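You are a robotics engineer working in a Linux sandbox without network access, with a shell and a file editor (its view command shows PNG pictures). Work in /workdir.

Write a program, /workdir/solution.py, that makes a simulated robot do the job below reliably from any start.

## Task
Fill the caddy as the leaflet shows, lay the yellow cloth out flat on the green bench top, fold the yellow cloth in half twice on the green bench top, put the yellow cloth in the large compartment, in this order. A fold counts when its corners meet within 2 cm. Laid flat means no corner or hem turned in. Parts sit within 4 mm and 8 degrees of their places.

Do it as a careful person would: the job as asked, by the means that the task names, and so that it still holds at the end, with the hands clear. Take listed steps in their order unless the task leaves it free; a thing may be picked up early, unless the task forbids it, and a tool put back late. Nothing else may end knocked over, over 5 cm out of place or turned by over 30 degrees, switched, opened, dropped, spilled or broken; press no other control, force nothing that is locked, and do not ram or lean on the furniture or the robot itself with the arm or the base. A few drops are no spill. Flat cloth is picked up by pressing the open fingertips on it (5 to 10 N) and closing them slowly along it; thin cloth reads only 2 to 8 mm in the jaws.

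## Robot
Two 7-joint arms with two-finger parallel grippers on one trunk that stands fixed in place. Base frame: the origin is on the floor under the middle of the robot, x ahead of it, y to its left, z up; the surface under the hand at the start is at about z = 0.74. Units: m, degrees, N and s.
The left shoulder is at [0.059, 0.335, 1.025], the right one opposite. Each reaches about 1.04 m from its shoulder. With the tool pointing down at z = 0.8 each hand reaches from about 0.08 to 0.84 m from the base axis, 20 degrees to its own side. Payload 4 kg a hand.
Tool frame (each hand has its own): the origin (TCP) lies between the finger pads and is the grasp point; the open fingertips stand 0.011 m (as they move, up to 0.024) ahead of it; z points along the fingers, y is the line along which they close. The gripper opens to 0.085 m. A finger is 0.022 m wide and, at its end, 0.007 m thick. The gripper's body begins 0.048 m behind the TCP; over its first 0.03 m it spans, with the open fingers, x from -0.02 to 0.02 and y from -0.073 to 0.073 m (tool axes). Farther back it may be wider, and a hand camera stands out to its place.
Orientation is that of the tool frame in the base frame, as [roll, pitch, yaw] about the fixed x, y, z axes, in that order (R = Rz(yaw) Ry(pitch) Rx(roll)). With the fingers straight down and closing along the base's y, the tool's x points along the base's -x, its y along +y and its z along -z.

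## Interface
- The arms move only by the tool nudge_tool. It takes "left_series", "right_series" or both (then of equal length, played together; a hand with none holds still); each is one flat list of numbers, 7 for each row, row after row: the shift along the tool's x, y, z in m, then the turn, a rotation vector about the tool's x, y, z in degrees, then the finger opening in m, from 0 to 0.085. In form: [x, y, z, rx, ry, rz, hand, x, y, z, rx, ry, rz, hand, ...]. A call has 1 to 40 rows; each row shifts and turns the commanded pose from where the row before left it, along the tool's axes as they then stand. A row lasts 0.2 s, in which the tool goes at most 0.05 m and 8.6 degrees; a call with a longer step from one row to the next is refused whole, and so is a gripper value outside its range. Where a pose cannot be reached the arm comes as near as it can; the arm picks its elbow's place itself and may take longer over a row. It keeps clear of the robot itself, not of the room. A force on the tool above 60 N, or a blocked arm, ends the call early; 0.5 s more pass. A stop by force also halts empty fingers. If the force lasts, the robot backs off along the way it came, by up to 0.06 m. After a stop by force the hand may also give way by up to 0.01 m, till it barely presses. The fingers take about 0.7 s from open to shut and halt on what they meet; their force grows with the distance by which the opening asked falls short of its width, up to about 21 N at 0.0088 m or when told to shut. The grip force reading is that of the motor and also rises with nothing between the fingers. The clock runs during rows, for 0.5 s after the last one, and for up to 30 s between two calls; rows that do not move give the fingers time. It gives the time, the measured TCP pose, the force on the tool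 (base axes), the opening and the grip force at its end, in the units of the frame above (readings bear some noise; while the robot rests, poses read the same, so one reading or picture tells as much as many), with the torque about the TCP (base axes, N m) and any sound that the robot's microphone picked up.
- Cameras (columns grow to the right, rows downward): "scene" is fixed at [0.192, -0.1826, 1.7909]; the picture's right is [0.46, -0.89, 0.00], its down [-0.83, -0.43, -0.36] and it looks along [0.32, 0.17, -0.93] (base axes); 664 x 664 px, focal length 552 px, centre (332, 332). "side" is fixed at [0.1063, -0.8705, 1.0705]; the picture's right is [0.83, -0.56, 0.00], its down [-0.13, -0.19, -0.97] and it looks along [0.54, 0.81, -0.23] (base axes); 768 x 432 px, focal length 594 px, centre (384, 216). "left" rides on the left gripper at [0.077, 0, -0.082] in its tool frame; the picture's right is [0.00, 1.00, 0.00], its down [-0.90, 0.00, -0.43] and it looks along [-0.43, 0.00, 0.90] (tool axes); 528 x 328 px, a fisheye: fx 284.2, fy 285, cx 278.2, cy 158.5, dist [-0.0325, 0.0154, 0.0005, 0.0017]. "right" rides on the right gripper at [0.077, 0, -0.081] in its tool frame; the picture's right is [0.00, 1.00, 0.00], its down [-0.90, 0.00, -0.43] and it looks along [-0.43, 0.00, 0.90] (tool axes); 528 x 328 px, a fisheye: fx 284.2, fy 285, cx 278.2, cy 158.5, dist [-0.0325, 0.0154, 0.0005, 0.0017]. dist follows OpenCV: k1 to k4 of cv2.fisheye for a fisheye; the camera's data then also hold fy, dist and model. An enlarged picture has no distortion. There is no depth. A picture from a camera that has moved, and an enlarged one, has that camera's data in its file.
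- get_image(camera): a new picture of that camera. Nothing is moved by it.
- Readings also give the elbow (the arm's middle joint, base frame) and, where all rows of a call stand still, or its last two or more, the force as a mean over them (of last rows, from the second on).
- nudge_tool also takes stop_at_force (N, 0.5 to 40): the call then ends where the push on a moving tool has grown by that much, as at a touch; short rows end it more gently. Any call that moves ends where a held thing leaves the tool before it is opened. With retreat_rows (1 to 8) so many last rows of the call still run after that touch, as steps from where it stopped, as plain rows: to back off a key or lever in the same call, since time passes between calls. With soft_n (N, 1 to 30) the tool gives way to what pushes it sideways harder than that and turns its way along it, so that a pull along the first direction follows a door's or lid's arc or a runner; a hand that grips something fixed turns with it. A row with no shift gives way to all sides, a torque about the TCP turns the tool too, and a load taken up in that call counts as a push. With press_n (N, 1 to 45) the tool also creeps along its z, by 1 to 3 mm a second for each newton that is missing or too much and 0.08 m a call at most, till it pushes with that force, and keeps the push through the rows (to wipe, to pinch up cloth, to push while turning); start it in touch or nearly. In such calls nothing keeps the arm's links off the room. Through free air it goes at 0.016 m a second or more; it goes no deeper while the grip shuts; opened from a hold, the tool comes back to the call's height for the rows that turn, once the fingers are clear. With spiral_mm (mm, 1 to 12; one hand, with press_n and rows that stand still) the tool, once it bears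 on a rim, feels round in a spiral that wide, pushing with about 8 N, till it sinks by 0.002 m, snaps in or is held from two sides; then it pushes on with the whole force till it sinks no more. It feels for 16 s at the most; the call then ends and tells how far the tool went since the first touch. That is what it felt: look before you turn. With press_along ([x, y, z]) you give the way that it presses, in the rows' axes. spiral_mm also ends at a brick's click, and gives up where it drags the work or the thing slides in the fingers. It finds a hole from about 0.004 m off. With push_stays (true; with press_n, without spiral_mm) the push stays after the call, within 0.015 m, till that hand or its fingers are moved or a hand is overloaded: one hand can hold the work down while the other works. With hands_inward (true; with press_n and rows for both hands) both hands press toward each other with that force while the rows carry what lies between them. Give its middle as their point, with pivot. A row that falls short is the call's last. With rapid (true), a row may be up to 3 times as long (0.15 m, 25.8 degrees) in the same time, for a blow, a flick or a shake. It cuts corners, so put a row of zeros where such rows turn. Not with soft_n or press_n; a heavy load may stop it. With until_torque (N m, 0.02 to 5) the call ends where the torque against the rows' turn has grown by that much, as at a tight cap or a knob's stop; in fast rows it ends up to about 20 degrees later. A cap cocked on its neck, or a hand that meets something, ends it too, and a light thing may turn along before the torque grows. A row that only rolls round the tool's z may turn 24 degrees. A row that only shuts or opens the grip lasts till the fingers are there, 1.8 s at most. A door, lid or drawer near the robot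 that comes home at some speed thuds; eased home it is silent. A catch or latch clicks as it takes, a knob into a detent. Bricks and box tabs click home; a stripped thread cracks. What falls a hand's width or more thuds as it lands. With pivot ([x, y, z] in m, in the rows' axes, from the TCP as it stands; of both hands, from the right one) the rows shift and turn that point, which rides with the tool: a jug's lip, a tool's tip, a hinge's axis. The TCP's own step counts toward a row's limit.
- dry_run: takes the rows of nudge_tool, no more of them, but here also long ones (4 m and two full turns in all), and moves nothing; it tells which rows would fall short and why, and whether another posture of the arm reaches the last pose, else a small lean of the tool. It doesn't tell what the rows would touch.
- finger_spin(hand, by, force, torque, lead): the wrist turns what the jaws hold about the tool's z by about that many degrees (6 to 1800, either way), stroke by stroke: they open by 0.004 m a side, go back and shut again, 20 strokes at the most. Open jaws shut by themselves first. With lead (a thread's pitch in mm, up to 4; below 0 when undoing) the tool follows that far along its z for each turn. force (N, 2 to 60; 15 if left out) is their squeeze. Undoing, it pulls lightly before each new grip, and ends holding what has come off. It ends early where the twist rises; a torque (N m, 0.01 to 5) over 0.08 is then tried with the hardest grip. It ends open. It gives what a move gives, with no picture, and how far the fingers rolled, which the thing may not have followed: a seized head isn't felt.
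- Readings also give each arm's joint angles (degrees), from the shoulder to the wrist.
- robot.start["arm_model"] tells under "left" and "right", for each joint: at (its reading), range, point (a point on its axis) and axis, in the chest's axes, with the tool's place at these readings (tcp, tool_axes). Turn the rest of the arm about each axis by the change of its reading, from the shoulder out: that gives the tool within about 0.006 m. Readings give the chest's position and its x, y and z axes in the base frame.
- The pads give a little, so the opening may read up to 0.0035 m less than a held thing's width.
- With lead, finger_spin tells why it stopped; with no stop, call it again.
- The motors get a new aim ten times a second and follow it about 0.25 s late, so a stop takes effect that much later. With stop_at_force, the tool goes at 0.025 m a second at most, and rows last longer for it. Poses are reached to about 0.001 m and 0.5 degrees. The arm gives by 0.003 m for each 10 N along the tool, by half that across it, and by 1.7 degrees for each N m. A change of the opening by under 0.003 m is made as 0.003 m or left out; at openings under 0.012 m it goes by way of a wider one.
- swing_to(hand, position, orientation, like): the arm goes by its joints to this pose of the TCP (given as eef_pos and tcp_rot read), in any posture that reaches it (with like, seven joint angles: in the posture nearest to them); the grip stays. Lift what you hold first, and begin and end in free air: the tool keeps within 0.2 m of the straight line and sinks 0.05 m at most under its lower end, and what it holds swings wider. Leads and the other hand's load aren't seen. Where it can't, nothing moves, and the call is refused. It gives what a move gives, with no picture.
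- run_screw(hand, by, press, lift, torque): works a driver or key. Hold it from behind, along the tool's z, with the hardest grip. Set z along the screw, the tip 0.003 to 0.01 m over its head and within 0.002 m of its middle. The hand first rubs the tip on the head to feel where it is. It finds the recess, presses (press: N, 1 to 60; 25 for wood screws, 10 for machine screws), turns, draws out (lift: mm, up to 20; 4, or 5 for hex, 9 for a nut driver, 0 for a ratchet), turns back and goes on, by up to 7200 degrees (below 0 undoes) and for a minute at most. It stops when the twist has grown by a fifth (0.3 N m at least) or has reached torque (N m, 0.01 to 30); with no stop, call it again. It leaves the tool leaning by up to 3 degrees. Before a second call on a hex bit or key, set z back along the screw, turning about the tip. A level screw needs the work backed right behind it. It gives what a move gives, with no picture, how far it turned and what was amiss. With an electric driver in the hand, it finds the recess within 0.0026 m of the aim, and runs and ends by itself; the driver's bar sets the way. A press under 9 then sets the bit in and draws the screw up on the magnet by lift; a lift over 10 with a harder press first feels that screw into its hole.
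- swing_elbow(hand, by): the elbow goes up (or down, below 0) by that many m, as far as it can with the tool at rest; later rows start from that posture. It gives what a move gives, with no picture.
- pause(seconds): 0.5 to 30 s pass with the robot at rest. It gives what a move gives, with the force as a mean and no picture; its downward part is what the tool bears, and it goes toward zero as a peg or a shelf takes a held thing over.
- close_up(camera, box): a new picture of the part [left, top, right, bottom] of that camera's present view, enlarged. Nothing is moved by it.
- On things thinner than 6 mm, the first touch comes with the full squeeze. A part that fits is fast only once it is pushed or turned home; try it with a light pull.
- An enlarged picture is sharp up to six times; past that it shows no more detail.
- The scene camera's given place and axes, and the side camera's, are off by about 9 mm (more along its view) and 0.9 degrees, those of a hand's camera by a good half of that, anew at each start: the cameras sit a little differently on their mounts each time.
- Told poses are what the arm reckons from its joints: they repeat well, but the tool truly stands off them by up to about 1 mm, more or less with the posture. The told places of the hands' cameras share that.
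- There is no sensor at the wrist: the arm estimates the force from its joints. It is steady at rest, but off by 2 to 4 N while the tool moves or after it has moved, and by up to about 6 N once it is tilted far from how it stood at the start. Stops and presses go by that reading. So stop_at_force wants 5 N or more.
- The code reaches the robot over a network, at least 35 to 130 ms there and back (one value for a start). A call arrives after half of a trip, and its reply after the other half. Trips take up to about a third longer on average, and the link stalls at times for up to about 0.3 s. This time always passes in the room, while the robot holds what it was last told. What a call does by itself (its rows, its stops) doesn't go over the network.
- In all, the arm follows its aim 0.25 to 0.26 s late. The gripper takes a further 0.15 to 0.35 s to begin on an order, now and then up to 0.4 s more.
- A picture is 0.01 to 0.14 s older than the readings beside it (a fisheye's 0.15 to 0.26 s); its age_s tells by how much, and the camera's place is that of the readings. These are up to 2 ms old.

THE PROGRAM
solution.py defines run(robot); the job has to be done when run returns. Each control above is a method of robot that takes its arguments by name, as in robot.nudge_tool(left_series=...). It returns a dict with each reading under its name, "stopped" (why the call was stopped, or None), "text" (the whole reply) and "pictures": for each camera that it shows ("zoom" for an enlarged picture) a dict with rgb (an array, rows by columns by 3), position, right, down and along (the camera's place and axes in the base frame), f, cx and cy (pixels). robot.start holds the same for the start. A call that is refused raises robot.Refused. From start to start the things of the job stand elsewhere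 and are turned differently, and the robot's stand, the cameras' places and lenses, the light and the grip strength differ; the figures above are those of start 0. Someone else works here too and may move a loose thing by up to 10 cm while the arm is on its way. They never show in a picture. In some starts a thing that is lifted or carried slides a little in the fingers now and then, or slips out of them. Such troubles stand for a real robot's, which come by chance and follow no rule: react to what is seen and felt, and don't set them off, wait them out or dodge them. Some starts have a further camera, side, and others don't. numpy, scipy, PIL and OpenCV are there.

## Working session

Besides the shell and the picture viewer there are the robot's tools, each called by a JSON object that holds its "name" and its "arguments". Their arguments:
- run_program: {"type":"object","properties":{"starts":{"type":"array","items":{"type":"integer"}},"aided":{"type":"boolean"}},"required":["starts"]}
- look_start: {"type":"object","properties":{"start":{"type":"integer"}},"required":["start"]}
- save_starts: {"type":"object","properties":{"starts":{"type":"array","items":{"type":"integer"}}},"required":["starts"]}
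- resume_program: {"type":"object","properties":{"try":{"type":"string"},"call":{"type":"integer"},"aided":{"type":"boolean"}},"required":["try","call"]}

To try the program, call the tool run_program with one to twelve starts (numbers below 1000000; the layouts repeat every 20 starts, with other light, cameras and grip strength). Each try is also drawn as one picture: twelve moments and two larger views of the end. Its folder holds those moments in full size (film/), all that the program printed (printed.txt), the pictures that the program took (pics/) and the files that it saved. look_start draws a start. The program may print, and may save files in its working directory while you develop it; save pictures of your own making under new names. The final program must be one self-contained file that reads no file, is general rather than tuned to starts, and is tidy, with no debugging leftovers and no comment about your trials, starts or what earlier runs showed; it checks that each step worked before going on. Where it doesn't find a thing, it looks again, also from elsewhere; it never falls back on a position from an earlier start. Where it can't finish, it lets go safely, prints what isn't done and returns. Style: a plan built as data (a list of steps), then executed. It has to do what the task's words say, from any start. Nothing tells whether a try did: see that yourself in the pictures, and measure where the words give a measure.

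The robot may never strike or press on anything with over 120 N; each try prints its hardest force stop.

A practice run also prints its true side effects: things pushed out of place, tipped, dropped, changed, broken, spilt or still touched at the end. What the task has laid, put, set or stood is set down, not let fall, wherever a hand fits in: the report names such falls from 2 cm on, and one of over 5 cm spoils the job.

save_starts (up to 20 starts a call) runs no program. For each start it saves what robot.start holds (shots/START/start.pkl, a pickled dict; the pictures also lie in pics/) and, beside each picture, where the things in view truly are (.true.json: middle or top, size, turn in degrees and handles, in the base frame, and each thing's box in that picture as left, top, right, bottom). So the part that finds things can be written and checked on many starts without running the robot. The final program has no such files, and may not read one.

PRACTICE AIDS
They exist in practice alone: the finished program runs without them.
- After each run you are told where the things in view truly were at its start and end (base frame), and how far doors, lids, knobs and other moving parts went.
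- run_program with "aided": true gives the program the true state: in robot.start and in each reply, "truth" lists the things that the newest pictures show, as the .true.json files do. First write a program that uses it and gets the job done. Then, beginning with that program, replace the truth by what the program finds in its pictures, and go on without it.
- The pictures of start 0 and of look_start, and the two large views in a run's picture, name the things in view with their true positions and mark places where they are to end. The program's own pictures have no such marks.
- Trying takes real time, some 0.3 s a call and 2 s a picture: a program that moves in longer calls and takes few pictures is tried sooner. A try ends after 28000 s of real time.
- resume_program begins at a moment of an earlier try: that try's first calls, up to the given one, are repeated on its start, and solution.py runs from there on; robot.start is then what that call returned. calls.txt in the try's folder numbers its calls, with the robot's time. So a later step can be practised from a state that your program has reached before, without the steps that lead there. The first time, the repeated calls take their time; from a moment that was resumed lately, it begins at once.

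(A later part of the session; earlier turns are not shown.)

```bash
cd /workdir/dev; cat src/60_filling.py src/70_sheet.py
```

```text
# ---------------------------------------------------------------- filling the caddy

@dataclass(frozen=True)
class Transfer:
    grasp: Grasp
    source: Spot
    goal: Spot
    roll: float
    seats: bool
    cost: float


class Filler(Handler):
    """Takes parts from the bench to their places in the caddy."""

    RELAY_COST = 10
    GOES = 14

    def __init__(self, place):
        super().__init__(place)
        self.retriever = Retriever(place)

    def fit(self, part):
        self.retriever.note_caddy()
        last = None
        for _ in range(self.GOES):
            try:
                if part not in self.bench.spots:
                    self.retriever.retrieve(part, last)
                if self.attempt(part):
                    self.bench.seated.append(part)
                    return
            except Mishap as mishap:
                print(f"{part.name}: {mishap}")
                log('MISHAP',part.name,mishap)
                self.place.put_down()
                last = self.bench.spots.pop(part, None)
        raise Trouble(f"the {part.name} does not get into its place")

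    def attempt(self, part):
        """Moves a part to its seat or to where the other hand can take it; tells whether it is seated."""
        transfer = self.plan(part)
        arm = transfer.grasp.arm
        self.examine(arm, part, transfer.source.yaw)
        transfer = self.plan(part)
        if transfer.grasp.arm is not arm:
            return False
        grasp = self.pick(transfer.grasp, transfer.source)
        if not transfer.seats:
            self.stand(grasp, transfer.goal)
            return False
        seat = self.sight_seat(grasp, transfer)
        if seat is None:
            self.stand(grasp, transfer.source)
            self.place.sight_caddy()
            return False
        if not self.insert(grasp, seat, transfer.roll):
            log('MISHAP did not go home')
            self.rig.go(arm, arm.aim.shifted(0.03 * UP), speed=0.06)
            self.stand(grasp, transfer.source)
            return False
        return True

    def examine(self, arm, part, heading):
        """Measures from close by where a part stands."""
        for _ in range(3):
            guess = self.bench.spots[part]
            view = self.place.look_at(arm, at_height(guess.xy, BENCH + 0.02), 0.17 + 0.4 * part.size[0], heading)
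            spot = self.bench.search([view], part, guess.xy, 0.2, 0.0015)
            if spot is None:
                raise Mishap("it is not where it was")
            fitted, share = fit_part(view, part, spot)
            self.bench.spots[part] = fitted if share > 0.6 else spot
            log('examine',part.name,round(share,2),off(part,fitted),off(part,spot))
            if share > 0.6 and length(spot.xy - guess.xy) < 0.04:
                return
        raise Mishap("it does not stand as it should")

    # ---- planning

    def finger_room(self, grasp, spot):
        side = grasp.part.size[1] / 2 + 0.015
        return float(self.bench.room(grasp.fingers(spot, side, side + 0.012), but=grasp.part).min())

    def transfer(self, arm, part, source, goal, seats):
        """The easiest way for an arm to take a part from one Spot to another, or None."""
        step = 30 if part.round else 180
        shifts = (0.035, 0.06) if part is DIVIDER else (0.0,) if part.round else (0.0, 0.03)
        rolls = (0,) if not seats else (12, -12) if part is DIVIDER else (6, -6, 9, -9)
        best = None
        for pitch, shift in itertools.product(self.PITCHES, shifts):
            grasp, base = Grasp(arm, part, pitch, shift), abs(pitch) + 150 * (shift - shifts[0])
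            goals = grasp.ways(goal, 180 if seats else step, rolls) if not best or base < best.cost else []
            goals = [(end, roll, last, abs(grasp.least_roll(end, roll))) for end, roll, last in goals]
            for start, _, first in grasp.ways(source, step) if goals else []:
                cramped = 1200 * np.clip(0.012 - self.finger_room(grasp, start), 0.0, 0.03)
                for end, roll, last, slant in goals:
                    cost = base + cramped + abs(roll) / 10 + slant * (30 if part is DIVIDER else 2.5)
                    cost += (abs(first - last) + abs(first) / 2) / 100
                    if not best or cost < best.cost:
                        best = Transfer(grasp, start, end, roll, seats, cost)
        return best

    def plan(self, part):
        """A Transfer to the part's seat, or else to a Spot from which one is possible."""
        source, seat = self.bench.spots[part], part.seat_in(self.bench.caddy)
        arms = sorted(self.place.arms, key=lambda arm: length(arm.shoulder[:2] - seat.xy))
        options = [way for arm in arms if (way := self.transfer(arm, part, source, seat, True))]
        if all(way.cost > self.RELAY_COST for way in options):
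            relays = (self.relay(arms, part, source, spot, seat) for spot in self.free_spots(part))
            options += itertools.islice(filter(None, relays), 3)
        if not options:
            raise Trouble(f"no hand can bring the {part.name} to its place")
        return min(options, key=lambda way: way.cost)

    def relay(self, arms, part, source, spot, seat):
        """The first of two Transfers that seat a part by way of a Spot, with the cost of both, or None."""
        second = self.transfer(arms[0], part, spot, seat, True)
        firsts = [way for arm in arms if second and (way := self.transfer(arm, part, source, spot, False))]
        first = min(firsts, key=lambda way: way.cost, default=None)
        return first and replace(first, cost=first.cost + second.cost + self.RELAY_COST)

    # ---- handling

    def pick(self, grasp, spot):
        """Grips a part where it stands; returns the grasp as it turned out."""
        arm, part, pose = grasp.arm, grasp.part, grasp.pose(spot, BENCH)
        spare = np.clip(2 * self.finger_room(grasp, spot) + 0.02, 0.012, 0.03)
        above = pose.shifted((part.size[2] - part.tips + 0.015) * UP)
        self.place.reach(arm, above, opening=part.size[1] + spare, still=3)
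        found, share = fit_part(self.place.eyes[arm].look(), part, spot, (20, 10, 4))
        log('pre',part.name,round(share,2),(spot.local(found.xy)*1000).round(1),off(part,found))
        if share < 0.35 or length(found.xy - spot.xy) > 0.006:
            raise Mishap("it is not where it was")
        blocked = self.rig.feel(arm, pose, pose.pos[2])
        if not blocked or arm.pose.pos[2] < pose.pos[2] + 0.003:
            self.rig.trim(arm, pose)
            if self.clasp(grasp):
                hand = Spot(spot.xy + (arm.pose.pos - pose.pos)[:2], spot.yaw)
                found, share = fit_part(self.place.eyes[arm].look(), part, hand, (14, 8, 4))
                log('picked',part.name,arm.side,grasp.pitch,arm.width,round(share,2),(hand.local(found.xy)*1000).round(1),off(part,found))
                del self.bench.spots[part]
                return replace(grasp, shift=grasp.shift + (hand.local(found.xy)[0] if share > 0.4 else 0.0))
        self.place.withdraw(arm)
        raise Mishap("the fingers did not get hold of it")

    def stand(self, grasp, spot):
        self.set_down(grasp, spot)
        self.bench.spots[grasp.part] = spot

    def sight_seat(self, grasp, transfer):
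        """Carries the part over its seat and looks at the caddy; returns the seat as it lies now, or None."""
        arm, views = grasp.arm, []
        self.carry(grasp, transfer.goal, transfer.roll)
        over = arm.aim
        for pose in (over.shifted(at_height(shift * toward(over.heading), 0.0)) for shift in (0.0, 0.04, -0.04)):
            if views and not arm.can_run([pose]):
                continue
            if views:
                self.rig.go(arm, pose, speed=0.1, still=2)
            views.append(self.place.eyes[arm].look(None, [grasp.solid(grasp.part.shape[0])]))
            caddy = fit_caddy(views, self.bench.caddy, (16, 8, 6, 3, 2))
            log('hover',caddy and offc(caddy), 'in hand',inhand(grasp),transfer.roll,grasp.least_roll(transfer.goal,transfer.roll))
            if caddy is not None:
                self.bench.caddy, seat = caddy, grasp.part.seat_in(caddy)
                return replace(seat, yaw=transfer.goal.yaw + wrap(seat.yaw - transfer.goal.yaw, 180))
        return None

    def insert(self, grasp, seat, roll):
        """Dips the part's low edge into the seat, slides it against the seat's side and rights it there.

        Returns whether it is home; if not, it is in the hand.
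        """
        arm, part = grasp.arm, grasp.part
        side, last = np.sign(roll), grasp.least_roll(seat, roll)
        home = grasp.pose(seat, CADDY_FLOOR, last)

        def pose(x, y, tilt, foot):
            return grasp.pose(replace(seat, xy=seat.place([x, side * y])), foot, tilt)

        sweep = 0.0 if part.round else 0.0025
        entry = pose(sweep, 0.0025, roll, CADDY_FLOOR)
        self.rig.go(arm, entry.at(arm.aim.pos[2]), speed=0.05)
        self.rig.feel(arm, entry.shifted((part.rim - 0.004) * UP), entry.pos[2] + part.rim)
        foot = CADDY_FLOOR + arm.pose.pos[2] - entry.pos[2]
        rows = (0, 2, 7, 9, 15, 21, 24, 30)
        course = np.array([(sweep, 0.0025, roll), (sweep, 0.0025, roll), (-sweep, 0.0025, roll), (0, 0.0025, roll),
                           (0, -0.0028, roll), (0, -0.002, last), (0, 0, last), (0, 0, last)])
        steps = np.array([np.interp(range(rows[-1]), rows, values) for values in course.T]).T
        self.rig.bear_down(arm, [pose(*step, foot) for step in steps], 6)
        if arm.pose.pos[2] > home.pos[2] + 0.0015:
            self.rig.bear_down(arm, [arm.aim] * 8, 9)
        log('foot',round((foot-CADDY_FLOOR)*1000,1),'left',round((arm.pose.pos[2]-home.pos[2])*1000,1),arm.force,inhand(grasp))
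        self.check_hold(grasp)
        if arm.pose.pos[2] > home.pos[2] + 0.009:
            return False
        rise = self.feel_top(grasp, home)
        self.rig.robot.get_image(camera=arm.side)
        t=tr(part); c=truth('wooden caddy'); log('SEATED',part.name,'rise',round(rise*1000,1),t and ((Spot(np.array(c['centre'][:2]),c['yaw']).local(t['centre'])-part.seat[:2])*1000).round(1),t and round((t['centre'][2]-part.size[2]/2-CADDY_FLOOR)*1000),t and t.get('tilt'),'caddy',offc(self.bench.caddy))
        if abs(rise) < 0.0025:
            return True
        self.rig.grip({arm: part.size[1] + 0.012})
        self.rig.feel(arm, home.shifted(rise * UP), home.pos[2] + rise)
        self.clasp(grasp)
        self.check_hold(grasp)
        return False

    def feel_top(self, grasp, home):
        """Lets go and taps the part's top with the shut fingers; returns how far above its place that is."""
        arm, part = grasp.arm, grasp.part
        tap = home.shifted((part.size[2] - part.tips + fingertip(0.0) - fingertip(part.gauge)) * UP)
        self.rig.grip({arm: arm.width + 0.007}, 2)
        self.rig.go(arm, tap.shifted(0.018 * UP), speed=0.08)
        self.rig.grip({arm: 0.0})
        self.rig.feel(arm, tap.shifted(-0.005 * UP), tap.pos[2])
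        rise = arm.pose.pos[2] - tap.pos[2]
        self.rig.go(arm, tap.shifted(0.02 * UP), speed=0.08)
        return rise
# ---------------------------------------------------------------- the cloth as it is seen

CLOTH_SIDE = 0.293
STEP = 0.001


@dataclass(frozen=True)
class Corner:
    """A bend of the outline; `trust` is the chance that it is one of the cloth's own corners."""
    index: int
    tip: np.ndarray
    inward: np.ndarray
    angle: float
    trust: float


@dataclass(frozen=True)
class Lack:
    """A point that the cloth should reach and does not, by `depth`; `inward` leads from it to the cloth."""
    point: np.ndarray
    inward: np.ndarray
    depth: float


class Sheet:
    """The cloth's outline, as points one STEP apart that run anticlockwise."""

    def __init__(self, chart, line):
        self.chart = chart
        line = ndimage.gaussian_filter1d(line, 1.2, axis=0, mode="wrap")
        line = line if np.sum(cross2(line, np.roll(line, -1, 0))) > 0 else line[::-1]
        run = np.concatenate([[0.0], np.cumsum(length(np.diff(line, axis=0)))])
        self.line = np.stack([np.interp(np.arange(0, run[-1], STEP), run, values) for values in line.T], -1)
        self.patch = Patch(chart, chart.filled(self.line))
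        self.cover = area(self.line) / CLOTH_SIDE ** 2
        self.spot, self.size = bounding(self.line)
        self.unseen = self.line[chart.read(chart.gaps(~chart.seen), self.line) < 0.003]
        self.corners = self.find_corners()

    def stretch(self, index, first, last):
        """The points from `first` to `last` metres along the outline, counted from an index."""
        steps = np.linspace(first, last, int(abs(last - first) / STEP) + 1) / STEP
        return self.line[(index + np.int32(np.round(steps))) % len(self.line)]

    def angles(self, reach):
        """The inner angle at each point, taken this far to both sides."""
        ahead, behind = (np.roll(self.line, way * int(reach / STEP), 0) - self.line for way in (-1, 1))
        return np.degrees(np.arctan2(cross2(ahead, behind), np.sum(ahead * behind, -1))) % 360

    def find_corners(self):
        angles = {reach: self.angles(reach / 1000) for reach in (4, 8, 9, 28, 45)}
        sharp = angles[9] + angles[28]
        peaks = np.flatnonzero((sharp == ndimage.minimum_filter1d(sharp, 41, mode="wrap")) & (angles[28] < 145))
        corners = []
        for index in peaks:
            sides = [self.stretch(index, way * 0.004, way * 0.03) for way in (1, -1)]
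            inward = unit(sum(unit(side[-1] - side[0]) for side in sides))
            tip = self.line[index] - 0.0015 * inward
            misshapen = (0.04 * max(angles[45][index] - 95, 0) + 0.04 * max(angles[4][index] - 95, 0)
                         + 0.145 * max(88 - angles[8][index], 0))
            trust = 1 / (1 + np.exp(misshapen + self.roundness(index, tip)))
            corners.append(Corner(index, tip, inward, angles[28][index], float(trust)))
        return corners

    @cached_property
    def shading(self):
        """The cloth's brightness and how steeply that changes, unmixed with what lies around it."""
        inner = np.float32(self.patch.gaps + 1.0 < -0.002)
        fine, coarse = (cv2.GaussianBlur(self.chart.light * inner, (0, 0), blur)
                        / (cv2.GaussianBlur(inner, (0, 0), blur) + 1e-3) for blur in (1.0, 2.0))
        return fine, np.hypot(*np.gradient(coarse))

    def roundness(self, index, tip):
        """The log odds that a corner is made by a fold, which darkens and shines toward its edge, and not by two hems."""
        (light, slope), chart = self.shading, self.chart
        shade, sheen = [], []
        for way in (1, -1):
            edge = self.stretch(index, way * 0.004, way * 0.026)
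            inward = way * across(unit(edge[-1] - edge[0]))
            shade.append(abs(np.mean(chart.read(light, edge + 0.0025 * inward) - chart.read(light, edge + 0.007 * inward))))
            sheen.append(np.mean(chart.read(chart.blue, edge + 0.002 * inward) - chart.read(chart.blue, edge + 0.006 * inward)))
        disc = block(*[np.arange(-0.036, 0.036, 0.002)] * 2, [0.0])[:, :2]
        near = tip + disc[(length(disc) < 0.036) & (self.patch.gap(tip + disc) < -0.0025)]
        wavy = np.sqrt(np.mean(chart.read(slope, near) ** 2)) if len(near) else 1.0
        return 7.0 + np.log([max(shade) + 0.01, max(*sheen, 0.0) + 0.02, wavy + 0.002]) @ (0.7, 1.36, 0.86)

    def straight(self, corner, way):
        """How far the outline runs on from a corner before it bends off."""
        points = self.stretch(corner.index, 0.0, way * 1.1 * CLOTH_SIDE)
        onward = np.sum(unit(points[35:-20] - points[0]) * unit(points[55:] - points[35:-20]), -1)
        return STEP * (45 + np.argmax(np.append(onward < 0.9, True)))

    def hem_point(self, corner, way, run):
        """A point of the hem this far from a corner, and the way into the cloth there."""
        edge = self.stretch(corner.index, way * (run - 0.015), way * (run + 0.005))
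        return edge[-6], way * across(unit(edge[-1] - edge[0]))

    def fitted(self, size):
        """The Spot of the rectangle of this size that holds the outline and follows most of it."""
        def misses(x):
            gaps = spot_of(x).gap(self.line[::3], size)
            return np.where(gaps > 0, 2 * gaps, gaps)
        start = [*self.spot.xy, np.radians(self.spot.yaw)]
        return spot_of(least_squares(misses, start, loss="soft_l1", f_scale=0.002, x_scale=0.01).x)

    def lacks(self, size):
        """Where the outline falls short of a rectangle's of this size, the worst place first."""
        tips = self.fitted(size).place(np.multiply(size, [(-0.5, -0.5), (0.5, -0.5), (0.5, 0.5), (-0.5, 0.5)]))
        sides = list(zip(tips, np.roll(tips, -1, 0)))
        points = np.vstack([np.linspace(start, end, 20, endpoint=False) for start, end in sides])
        inwards = [toward(bearing(end - start) + (90 if k else 45)) for start, end in sides for k in range(20)]
        depths, nearest = cKDTree(self.line).query(points)
        depths *= self.patch.gap(points) > 0
        lacks = []
        for k in np.argsort(-depths - 0.003 * (np.arange(80) % 20 == 0)):
            if all(length(points[k] - lack.point) > 0.1 for lack in lacks):
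                inward = unit(self.line[nearest[k]] - points[k] + 0.008 * inwards[k])
                lacks.append(Lack(points[k], inward, float(depths[k])))
        return lacks
```

```bash
cd /workdir/dev; cat src/75_holds.py src/90_plan.py; cat dbg.py empty.py build.sh
```

```text
# ---------------------------------------------------------------- holding and laying cloth

NIP_DEPTH = 0.034


def nod(angle):
    return turn_matrix(np.radians([0.0, angle, 0.0]))


@dataclass(frozen=True)
class Nip:
    """Where cloth is pinched up: the fingers meet at `point`, closing along `inward`, toward the cloth's body.

    With `still` at 1 the inner finger rests and the outer one goes the whole `span`; at 0 both go alike.
    In the air `inward` is turned by `slant` from the way that the cloth hangs.
    """
    point: np.ndarray
    inward: np.ndarray
    slant: float = 0.0
    span: float = 0.044
    still: float = 1.0
    wad: tuple = (0.0009, 0.025)    # the openings that tell of a good hold
    floor: float = 0.0              # height of what the cloth lies on
    roll: float = 0.0               # how far the fingers lean to point inward
    press: float = 8.0              # the push on the fingertips

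    @staticmethod
    def at_corner(corner, slant=0.0):
        return Nip(corner.tip + NIP_DEPTH * corner.inward, corner.inward, slant)

    @staticmethod
    def at_hem(edge, inward):
        return Nip(edge + 0.056 * inward, inward)

    @staticmethod
    def at_crease(point, inward, wad):
        return Nip(point, inward, span=0.042, still=0.0, wad=wad, press=11)


@dataclass(frozen=True)
class Hold:
    """A hand at a Nip; `facing` (1 or -1) picks the side that its camera is on, `pitch` leans it that way."""
    arm: Arm
    nip: Nip
    facing: int
    pitch: float

    def pose(self, point, height, turn, opening):
        axes = turn @ spin(90 * self.facing) @ nod(self.pitch) @ FINGERS_DOWN
        height += 0.008 * abs(toward(self.pitch)[1])
        return Pose.from_axes(at_height(point, BENCH + height) - fingertip(opening) * axes[:, 2], axes)

    def on_bench(self, height, opening=0.0):
        nip = self.nip
        point = nip.point - nip.inward * nip.still * opening / 2
        height += nip.floor + abs(toward(nip.roll)[1]) * (opening / 2 + 0.007)
        return self.pose(point, height, spin(bearing(nip.inward)) @ nod(-nip.roll), opening)

    def in_lane(self, lane, offset, stage, face, opening=0.0):
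        back, aside, height, sag, roll = stage
        turn = spin(lane.yaw) @ nod(sag) @ spin(face * self.nip.slant) @ nod(-roll) @ spin(90 - 90 * face)
        return self.pose(lane.place([back, aside + face * offset]), height, turn, opening)


@dataclass(frozen=True)
class Lay:
    """How held cloth is laid in a lane, a Spot at the hands' last place that points along the trailing cloth.

    A stage of the `course` is: distance back along the lane, distance aside, height, slope of the cloth,
    lean of the fingers on it.
    """
    hang: float             # length of what trails from the fingers
    width: float
    course: tuple
    face: int = 1           # -1 lays it other face up, so that the creases of the pinch curl up and can be wiped out
    hoist: bool = False     # whether it has to hang clear before it is carried off

    @property
    def parting(self):
        *_, low, _, roll = self.course[-1]
        return (-0.0008 * roll, 0, low + 0.033, 0, roll), (-0.0008 * roll - 0.005, 0, 0.11, 0, roll / 2)

    def ground(self):
        """Points round where the cloth will rest, and round all that it and the hands sweep."""
        def rim(front, back, half):
            return np.vstack([block(np.linspace(front, back, 7), (-half, half), [0.0]),
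                              block((front, back), np.linspace(-half, half, 7), [0.0])])[:, :2]
        back, aside, *_, roll = np.array(self.course).T
        return rim(-0.04, self.hang, self.width / 2), rim(-0.04 - 0.002 * roll[-1], back[0], self.width / 2 + aside.max())


@dataclass(frozen=True)
class Move:
    """Cloth taken up by one or two Holds `gap` apart, the first on the left as seen along it, and laid in a lane."""
    holds: tuple
    gap: float
    lay: Lay
    lane: Spot

    def poses(self, stage, opening=0.0):
        return {hold.arm: hold.in_lane(self.lane, side * self.gap / 2, stage, self.lay.face, opening)
                for hold, side in zip(self.holds, (1, -1))}

    def over_nips(self, height, opening=0.0):
        return {hold.arm: hold.on_bench(height, opening) for hold in self.holds}

    def approach(self):
        """Poses between the pinch and the head of the lane."""
        lay, nips = self.lay, [hold.nip for hold in self.holds]
        first, last = np.mean([nip.point for nip in nips], 0), self.lane.place(lay.course[0][:2])
        yaw = bearing(-across(nips[0].point - nips[1].point) if len(nips) > 1 else nips[0].inward)
        share = min(0.5, 0.03 / length(last - first)) if lay.hoist else 0.5
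        midway = Spot(first + share * (last - first), yaw + share * wrap(self.lane.yaw + 90 - 90 * lay.face - yaw))
        height = lay.course[0][2] * (1.0 if lay.hoist else 0.86)
        return [replace(self, lane=midway, lay=replace(lay, face=1)).poses((0, 0, height, 70, 75))]

    def keys(self):
        return [self.over_nips(0.05), *self.approach(), *map(self.poses, self.lay.course + self.lay.parting)]


class Tow(Move):
    """A Move in which the cloth is never lifted clear, so that its layers stay as they lie."""

    def approach(self):
        first, last = self.holds[0].nip.point, self.lane.place(self.lay.course[0][:2])
        share = min(0.45, 0.1 / length(last - first))
        return [replace(self, lane=Spot(first + part * (last - first), bearing(first - last)))
                .poses((0, *self.lay.course[0][1:])) for part in (share, 1 - share)]


def arms_gap(postures):
    """The least distance between two arms' forearms and hands, given {arm: joints}."""
    bodies = []
    for arm, joints in postures.items():
        tip, axes, points, _ = arm.forward(joints)
        wrist = tip - arm.links[2] * axes[:, 2]
        centres = np.vstack([tip + HAND_BALLS[:, :3] @ axes.T, np.linspace(wrist, points[3], 6)])
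        bodies.append((centres, np.concatenate([HAND_BALLS[:, 3], np.full(6, 0.08)])))
    (ones, radii), (others, more) = bodies
    return float(np.min(length(ones[:, None] - others) - radii[:, None] - more))


class Planner:
    """Finds hands and lanes for cloth."""

    PITCHES = (0, 10, -10, 20, -20)

    def __init__(self, place):
        self.place, self.bench = place, place.bench

    def room(self, points):
        return self.bench.room(points, but=self.bench.cloth)

    def holds(self, arm, nip):
        """The Holds that an arm can take at a Nip, with their postures, the plainest first."""
        fingers = nip.point + np.outer([-nip.span * (1 + nip.still) / 2, nip.span * (1 - nip.still) / 2], nip.inward)
        room = self.bench.compartment_room(fingers) if nip.floor else self.room(fingers)
        if min(room.min() - 0.02, self.bench.inset(fingers).min() - 0.005) < 0:
            return []
        holds = (Hold(arm, nip, facing, pitch) for pitch in self.PITCHES for facing in (1, -1))
        return [(hold, joints) for hold in holds if (joints := arm.posture(hold.on_bench(0.0))) is not None
                and arm.posture(hold.on_bench(0.06, nip.span)) is not None]

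    def crews(self, nips):
        """Ways to share Nips out among the hands: each a list of (Hold, posture), the plainest first."""
        crews = []
        for arms in itertools.permutations(self.place.arms, len(nips)):
            if arms[0].sign * (nips[0].point - nips[-1].point)[1] < 0:
                continue
            for crew in itertools.product(*(self.holds(arm, nip) for arm, nip in zip(arms, nips))):
                gap = arms_gap({hold.arm: joints for hold, joints in crew}) if len(crew) > 1 else 1.0
                if gap > 0.015:
                    twist = sum(abs(np.degrees(joints[6])) for _, joints in crew)
                    crews.append((sum(abs(hold.pitch) for hold, _ in crew) + twist / 40 - 200 * min(gap, 0.05), crew))
        return [crew for _, crew in sorted(crews, key=lambda pair: pair[0])]

    def lanes(self, holds, gap, lay, home):
        """Lanes with room for a Lay, within the arms' reach and near `home`, the best first: (cost, Lay, lane)."""
        grid = block(np.arange(0.2, 0.86, 0.02), np.arange(-0.4, 0.66, 0.03), [0.0])[:, :2]
        if len(holds) > 1:
            yaws = [(turn + 90 - 90 * holds[0].arm.sign * lay.face, abs(turn) / 400) for turn in range(-36, 37, 12)]
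        else:
            yaws = [(bearing(lay.face * holds[0].nip.inward) + turn, abs(turn) / 3000) for turn in range(-180, 180, 15)]
        rest, sweep = lay.ground()
        lanes = []
        for yaw, cost in yaws:
            turned = Move(holds, gap, lay, Spot(np.zeros(2), yaw))
            resting, swept = (grid[:, None] + turned.lane.place(points) for points in (rest, sweep))
            room = np.minimum(self.room(swept).min(1), self.bench.inset(resting).min(1))
            spare = np.min([arm.spare_reach(at_height(grid, 0.0) + pose.pos - arm.links[2] * pose.axes[:, 2])
                            for stage in lay.course + lay.parting for arm, pose in turned.poses(stage).items()], 0)
            cost += length(resting.mean(1) - home) + 4 * np.maximum(0.04 - room, 0) + 4 * np.maximum(0.04 - spare, 0)
            lanes += [(cost[k], lay, Spot(grid[k], yaw)) for k in np.flatnonzero((room > 0.005) & (spare > 0.01))]
        lanes.sort(key=lambda lane: lane[0])
        return lanes[:8] + lanes[8:200:12]

    @staticmethod
    def feasible(move, postures):
        """Whether the arms get through a Move, given {arm: joints} over its Nips."""
        state = {arm: (pose, postures[arm]) for arm, pose in move.over_nips(0.0).items()}
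        for poses in move.keys():
            for arm, goal in poses.items():
                state[arm] = arm.wind(state[arm][1], state[arm][0], goal, short=True)
                if state[arm][0] is None or arm.posture(goal, 5) is None:
                    return False
            if len(state) > 1 and arms_gap({arm: joints for arm, (_, joints) in state.items()}) < 0.0:
                return False
        return True

    def move(self, nips, gap, lanes, kind=Move):
        """The best Move for these Nips into one of the `lanes(holds)`, or None."""
        options = []
        for rank, crew in enumerate(self.crews(nips)[:6 if len(nips) > 1 else 14]):
            holds = tuple(hold for hold, _ in crew)
            postures = {hold.arm: hold.arm.arrival(hold.on_bench(0.06), CRUISE, joints) for hold, joints in crew}
            options += [(cost + 0.03 * rank, kind(holds, gap, lay, lane), postures) for cost, lay, lane in lanes(holds)]
        options.sort(key=lambda option: option[0])
        return next((move for _, move, postures in options if self.feasible(move, postures)), None)

    def move_home(self, nips, gap, lay, home):
        return self.move(nips, gap, lambda holds: self.lanes(holds, gap, lay, home))
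# ---------------------------------------------------------------- the plan

class Job:
    """The robot at its bench, with the helpers that the steps of the plan call on."""

    def __init__(self, robot):
        self.place = Workplace(robot)

    @cached_property
    def filler(self):
        return Filler(self.place)

    @cached_property
    def folder(self):
        return Folder(self.place)


@dataclass(frozen=True)
class Step:
    name: str
    act: Callable
    goes: int = 1           # how often it is tried in a row


LAY_FLAT = Step("lay the cloth out flat", lambda job: job.folder.spread())
PLAN = [
    Step("look over the bench", lambda job: job.place.get_ready()),
    *(Step(f"put the {part.name} in its place", lambda job, part=part: job.filler.fit(part)) for part in PARTS),
    LAY_FLAT,
    Step("fold the cloth in half", lambda job: job.folder.fold_once(), goes=4),
    Step("fold the cloth in half again", lambda job: job.folder.fold_again(), goes=4),
    Step("put the cloth in the large compartment", lambda job: job.folder.stow(), goes=6),
    Step("take the hands clear", lambda job: job.place.retire()),
]
FRESH_STARTS = 1


def carry_out(job, step):
    for _ in range(step.goes):
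        try:
            return step.act(job)
        except Mishap as mishap:
            print(f"{step.name}: {mishap}")
            log('MISHAP',step.name,mishap)
            job.place.retire()
    raise Trouble("it went amiss time and again")


def run(robot):
    robot=Spy(robot)
    job, index, fresh_starts = Job(robot), 0, 0
    try:
        while index < len(PLAN):
            try:
                log('STEP',PLAN[index].name,robot.n)
                carry_out(job, PLAN[index])
                index += 1
            except Spoilt as reason:
                print(f"{PLAN[index].name}: {reason}")
                log('SPOILT',reason)
                fresh_starts += 1
                if fresh_starts > FRESH_STARTS:
                    raise Trouble("the cloth came out wrong time and again") from reason
                index = PLAN.index(LAY_FLAT)
        log('DONE')
    except (Trouble, robot.Refused) as trouble:
        log('TROUBLE',trouble)
        print(f"Stopped: {trouble}. Not done: " + "; ".join(step.name for step in PLAN[index:]))
    except Exception:
        import traceback; log(traceback.format_exc())
    finally: save_shots()


# ---- development helpers
import pickle, time
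np.set_printoptions(precision=4, suppress=True, linewidth=220)
SHOTS = []
LOG = open('log.txt', 'w')
def log(*a):
    print('[%.0f]' % LAST.get('clock', 0), *a, file=LOG, flush=True)
LAST = {}
class Spy:
    def __init__(s, robot):
        s.robot = robot; s.start = robot.start; s.Refused = robot.Refused; s.n = 0; s.verbose = False
        LAST.update(robot.start)
    def __getattr__(s, name):
        def f(**kw):
            r = getattr(s.robot, name)(**kw); s.n += 1
            LAST.update(r)
            if name in ('get_image', 'close_up'):
                SHOTS.append(dict(n=s.n, cam=kw['camera'], pic=list(r['pictures'].values())[0], truth=r.get('truth'),
                                  read={k: v for k, v in LAST.items() if k not in ('pictures', 'text', 'truth', 'arm_model')}))
            if r.get('stopped') or any('sound' in k or 'heard' in k for k in r):
                if s.verbose or 'changed by as much' not in str(r.get('stopped')):
                    log('  !', s.n, name, str(r.get('stopped'))[:150], {k: v for k, v in r.items() if 'sound' in k or 'heard' in k})
            return r
        return f
def truth(name):
    for t in LAST.get('truth') or []:
        if name in t['name']: return t
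def show(arm, tag=''):
    log(tag, arm.side, 'pos', arm.pose.pos, 'h %.1f' % arm.pose.heading, 'err', ((arm.pose.pos - arm.aim.pos) * 1000).round(1), 'F', arm.force, 'w', arm.width, 'q', np.degrees(arm.joints).round())
def save_shots():
    pickle.dump(SHOTS, open('shots.pkl', 'wb'))
NAMES={'divider':'divider','cream brush':'cream shoe brush','black brush':'black shoe brush','dauber':'round dauber','red tin':'red wax tin'}
def tr(p): return truth(NAMES[p.name])
def off(p,s):
    t=tr(p)
    return t and ((s.local(t['centre'])*1000).round(1).tolist(),0 if p.round else round(float(wrap(s.yaw-t['yaw'],180)),1))
def offc(s):
    t=truth('wooden caddy')
    return t and ((s.local(t['centre'])*1000).round(1).tolist(),round(float(wrap(s.yaw-t['yaw'])),2))
def inhand(g):
    t=tr(g.part)
    return t and (((np.array(t['centre'])-g.arm.pose.pos)@g.arm.pose.axes-g.solid(np.array([0,0,g.part.size[2]/2])))*1000).round(1).tolist()+[t.get('tilt')]
def cloth(robot,tag,cam='scene'):
    if cam: robot.get_image(camera=cam)
    t=truth('cloth')
    if t is None: log(tag,'not seen'); return None
    c=np.array(t['own_corners']); d=[int(round(1000*length(c[i]-c[j]))) for i,j in ((0,1),(1,2),(2,3),(3,0),(0,2),(1,3))]
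    log(tag,t['own_corners'],'open',t['lies_open'],'top',t['top_z'],'d',d)
    return c
def overhead(rig,arm,c,d=0.36,box=MIDDLE_BOX):
    for h in (20,60,100,0,140):
      for pitch in (0,10,20):
        p=viewing_pose(at_height(c,0.74),d,arm.sign*h,pitch)
        if arm.posture(p) is not None:
            rig.travel(arm,p,0.86,still=3,opening=0.085); rig.robot.close_up(camera=arm.side,box=list(box)); return
def variant():
    try:
        n=int(open('/workdir/dev/counter').read())
        try: open('/workdir/dev/counter','w').write(str(n+1))
        except Exception as e: log('no write',e)
        return n
    except Exception as e: log('no read',e); return 0
MOVES=[]; SHEETS=[]; CHANGES=[]
def note(f,s):
    t=truth('cloth'); c=np.array(t['own_corners']) if t else np.zeros((4,3))
    log('SEE',len(SHEETS),'cover %.2f size %s lacks %s'%(s.cover,(s.size*1000).round(),[int(1000*l.depth) for l in s.lacks((CLOTH_SIDE,CLOTH_SIDE))[:4]]),'UNSEEN'*(len(s.unseen)>0),'| open',t and t['lies_open'],'top',t and t['top_z'],'d',*[int(round(1000*length(c[i]-c[j]))) for i,j in ((0,1),(1,2),(2,3),(3,0),(0,2),(1,3))])
    SHEETS.append(dict(n=len(SHOTS),call=f.rig.robot.n,line=s.line,corner=s.chart.corner,cell=s.chart.cell,tint=np.float16(s.chart.tint),seen=s.chart.seen,truth=t,corners=[(k.tip,k.inward,k.trust) for k in s.corners]))
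def save_shots():
    pickle.dump(SHOTS, open('shots.pkl', 'wb')); pickle.dump((SHEETS,MOVES),open('sheets.pkl','wb')); pickle.dump(CHANGES,open('changes.pkl','wb'))
def prep(robot,key):
    """Workplace for a resumed run, cached under key"""
    import os
    f='/workdir/dev/cache/place_%s.pkl'%key; place=Workplace(robot)
    if os.path.exists(f):
        eyes,state=pickle.load(open(f,'rb'))
        for arm,eye in place.eyes.items(): eye.mount,eye.green=eyes[arm.side]
        def patch(d):
            p=Patch.__new__(Patch); p.chart=Chart.__new__(Chart); p.chart.__dict__.update(d[0]); p.gaps=d[1]; return p
        b=place.bench=Bench.__new__(Bench); b.size,b.reach=state['size'],state['reach']; b.top=Spot(*state['top']); b.caddy=Spot(*state['caddy'])
        b.leaflet,b.cloth=patch(state['leaflet']),patch(state['cloth']); b.spots={}; b.seated=list(PARTS)
        for arm in place.arms: arm.room=b.hand_room
    else:
        place.get_ready(); b=place.bench; b.spots={}
        pickle.dump(({a.side:(e.mount,e.green) for a,e in place.eyes.items()},dict(size=b.size,reach=b.reach,top=(b.top.xy,b.top.yaw),caddy=(b.caddy.xy,b.caddy.yaw),leaflet=(b.leaflet.chart.__dict__,b.leaflet.gaps),cloth=(b.cloth.chart.__dict__,b.cloth.gaps))),open(f,'wb'))
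    return place
def zs(robot,tag,cam='scene'):
    if cam: robot.get_image(camera=cam)
    t=truth('cloth'); c=np.array(t['own_corners'])
    log(tag,'z',[int(round((v[2]-BENCH)*1000)) for v in c],'d',*[int(round(1000*length(c[i]-c[j]))) for i,j in ((0,1),(1,2),(2,3),(3,0),(0,2),(1,3))],'open',t['lies_open'],'top',t['top_z'],'call',robot.n)
    return c
def exp(f):
    def run(robot):
        robot=Spy(robot)
        try: f(robot)
        except Exception:
            import traceback; log(traceback.format_exc())
        finally: save_shots()
    return run
def watch(place,arm,target,heading,dist=0.3,pitches=(62,55,48,40)):
    for pitch in pitches:
        for turn in (0,10,-10,20,-20,35,-35,50,-50):
            p=viewing_pose(np.array(target),dist,heading+turn,pitch)
            if arm.posture(p) is not None and p.pos[2]>BENCH+0.04 and any(map(arm.can_run,arm.routes(p,CRUISE))):
                place.reach(arm,p,opening=0.085,still=2); log('watch',pitch,turn); return
    log('no watch')
def peek(place,arm,p,r=0.1):
    v=View({**CAMERA_AXES,'position':CAMERA_PLACE,'rgb':np.zeros((328,528,3)),'f':284,'cx':278,'cy':158,'model':'fisheye','dist':[-0.0325,0.0154,0.0005,0.0017]})
    q=(np.array(p)-arm.pose.pos)@arm.pose.axes; u=v.project(q); k=r*284/length(q-CAMERA_PLACE)
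    place.rig.robot.close_up(camera=arm.side,box=[float(x) for x in np.clip((u[0]-k,u[1]-k*0.7,u[0]+k,u[1]+k*0.7),0,(528,328,528,328))])
#!/bin/bash
# usage: build.sh [experiment.py]  -> /workdir/solution.py
cd /workdir/dev
first=1; : > lib.py
for f in src/*.py; do [ $first = 1 ] || printf '\n\n' >> lib.py; first=0; cat $f >> lib.py; done
if [ -n "$1" ]; then cat lib.py dbg.py $@ > ../solution.py; else cp lib.py ../solution.py; fi
python3 -c "import ast;ast.parse(open('/workdir/solution.py').read())"
```

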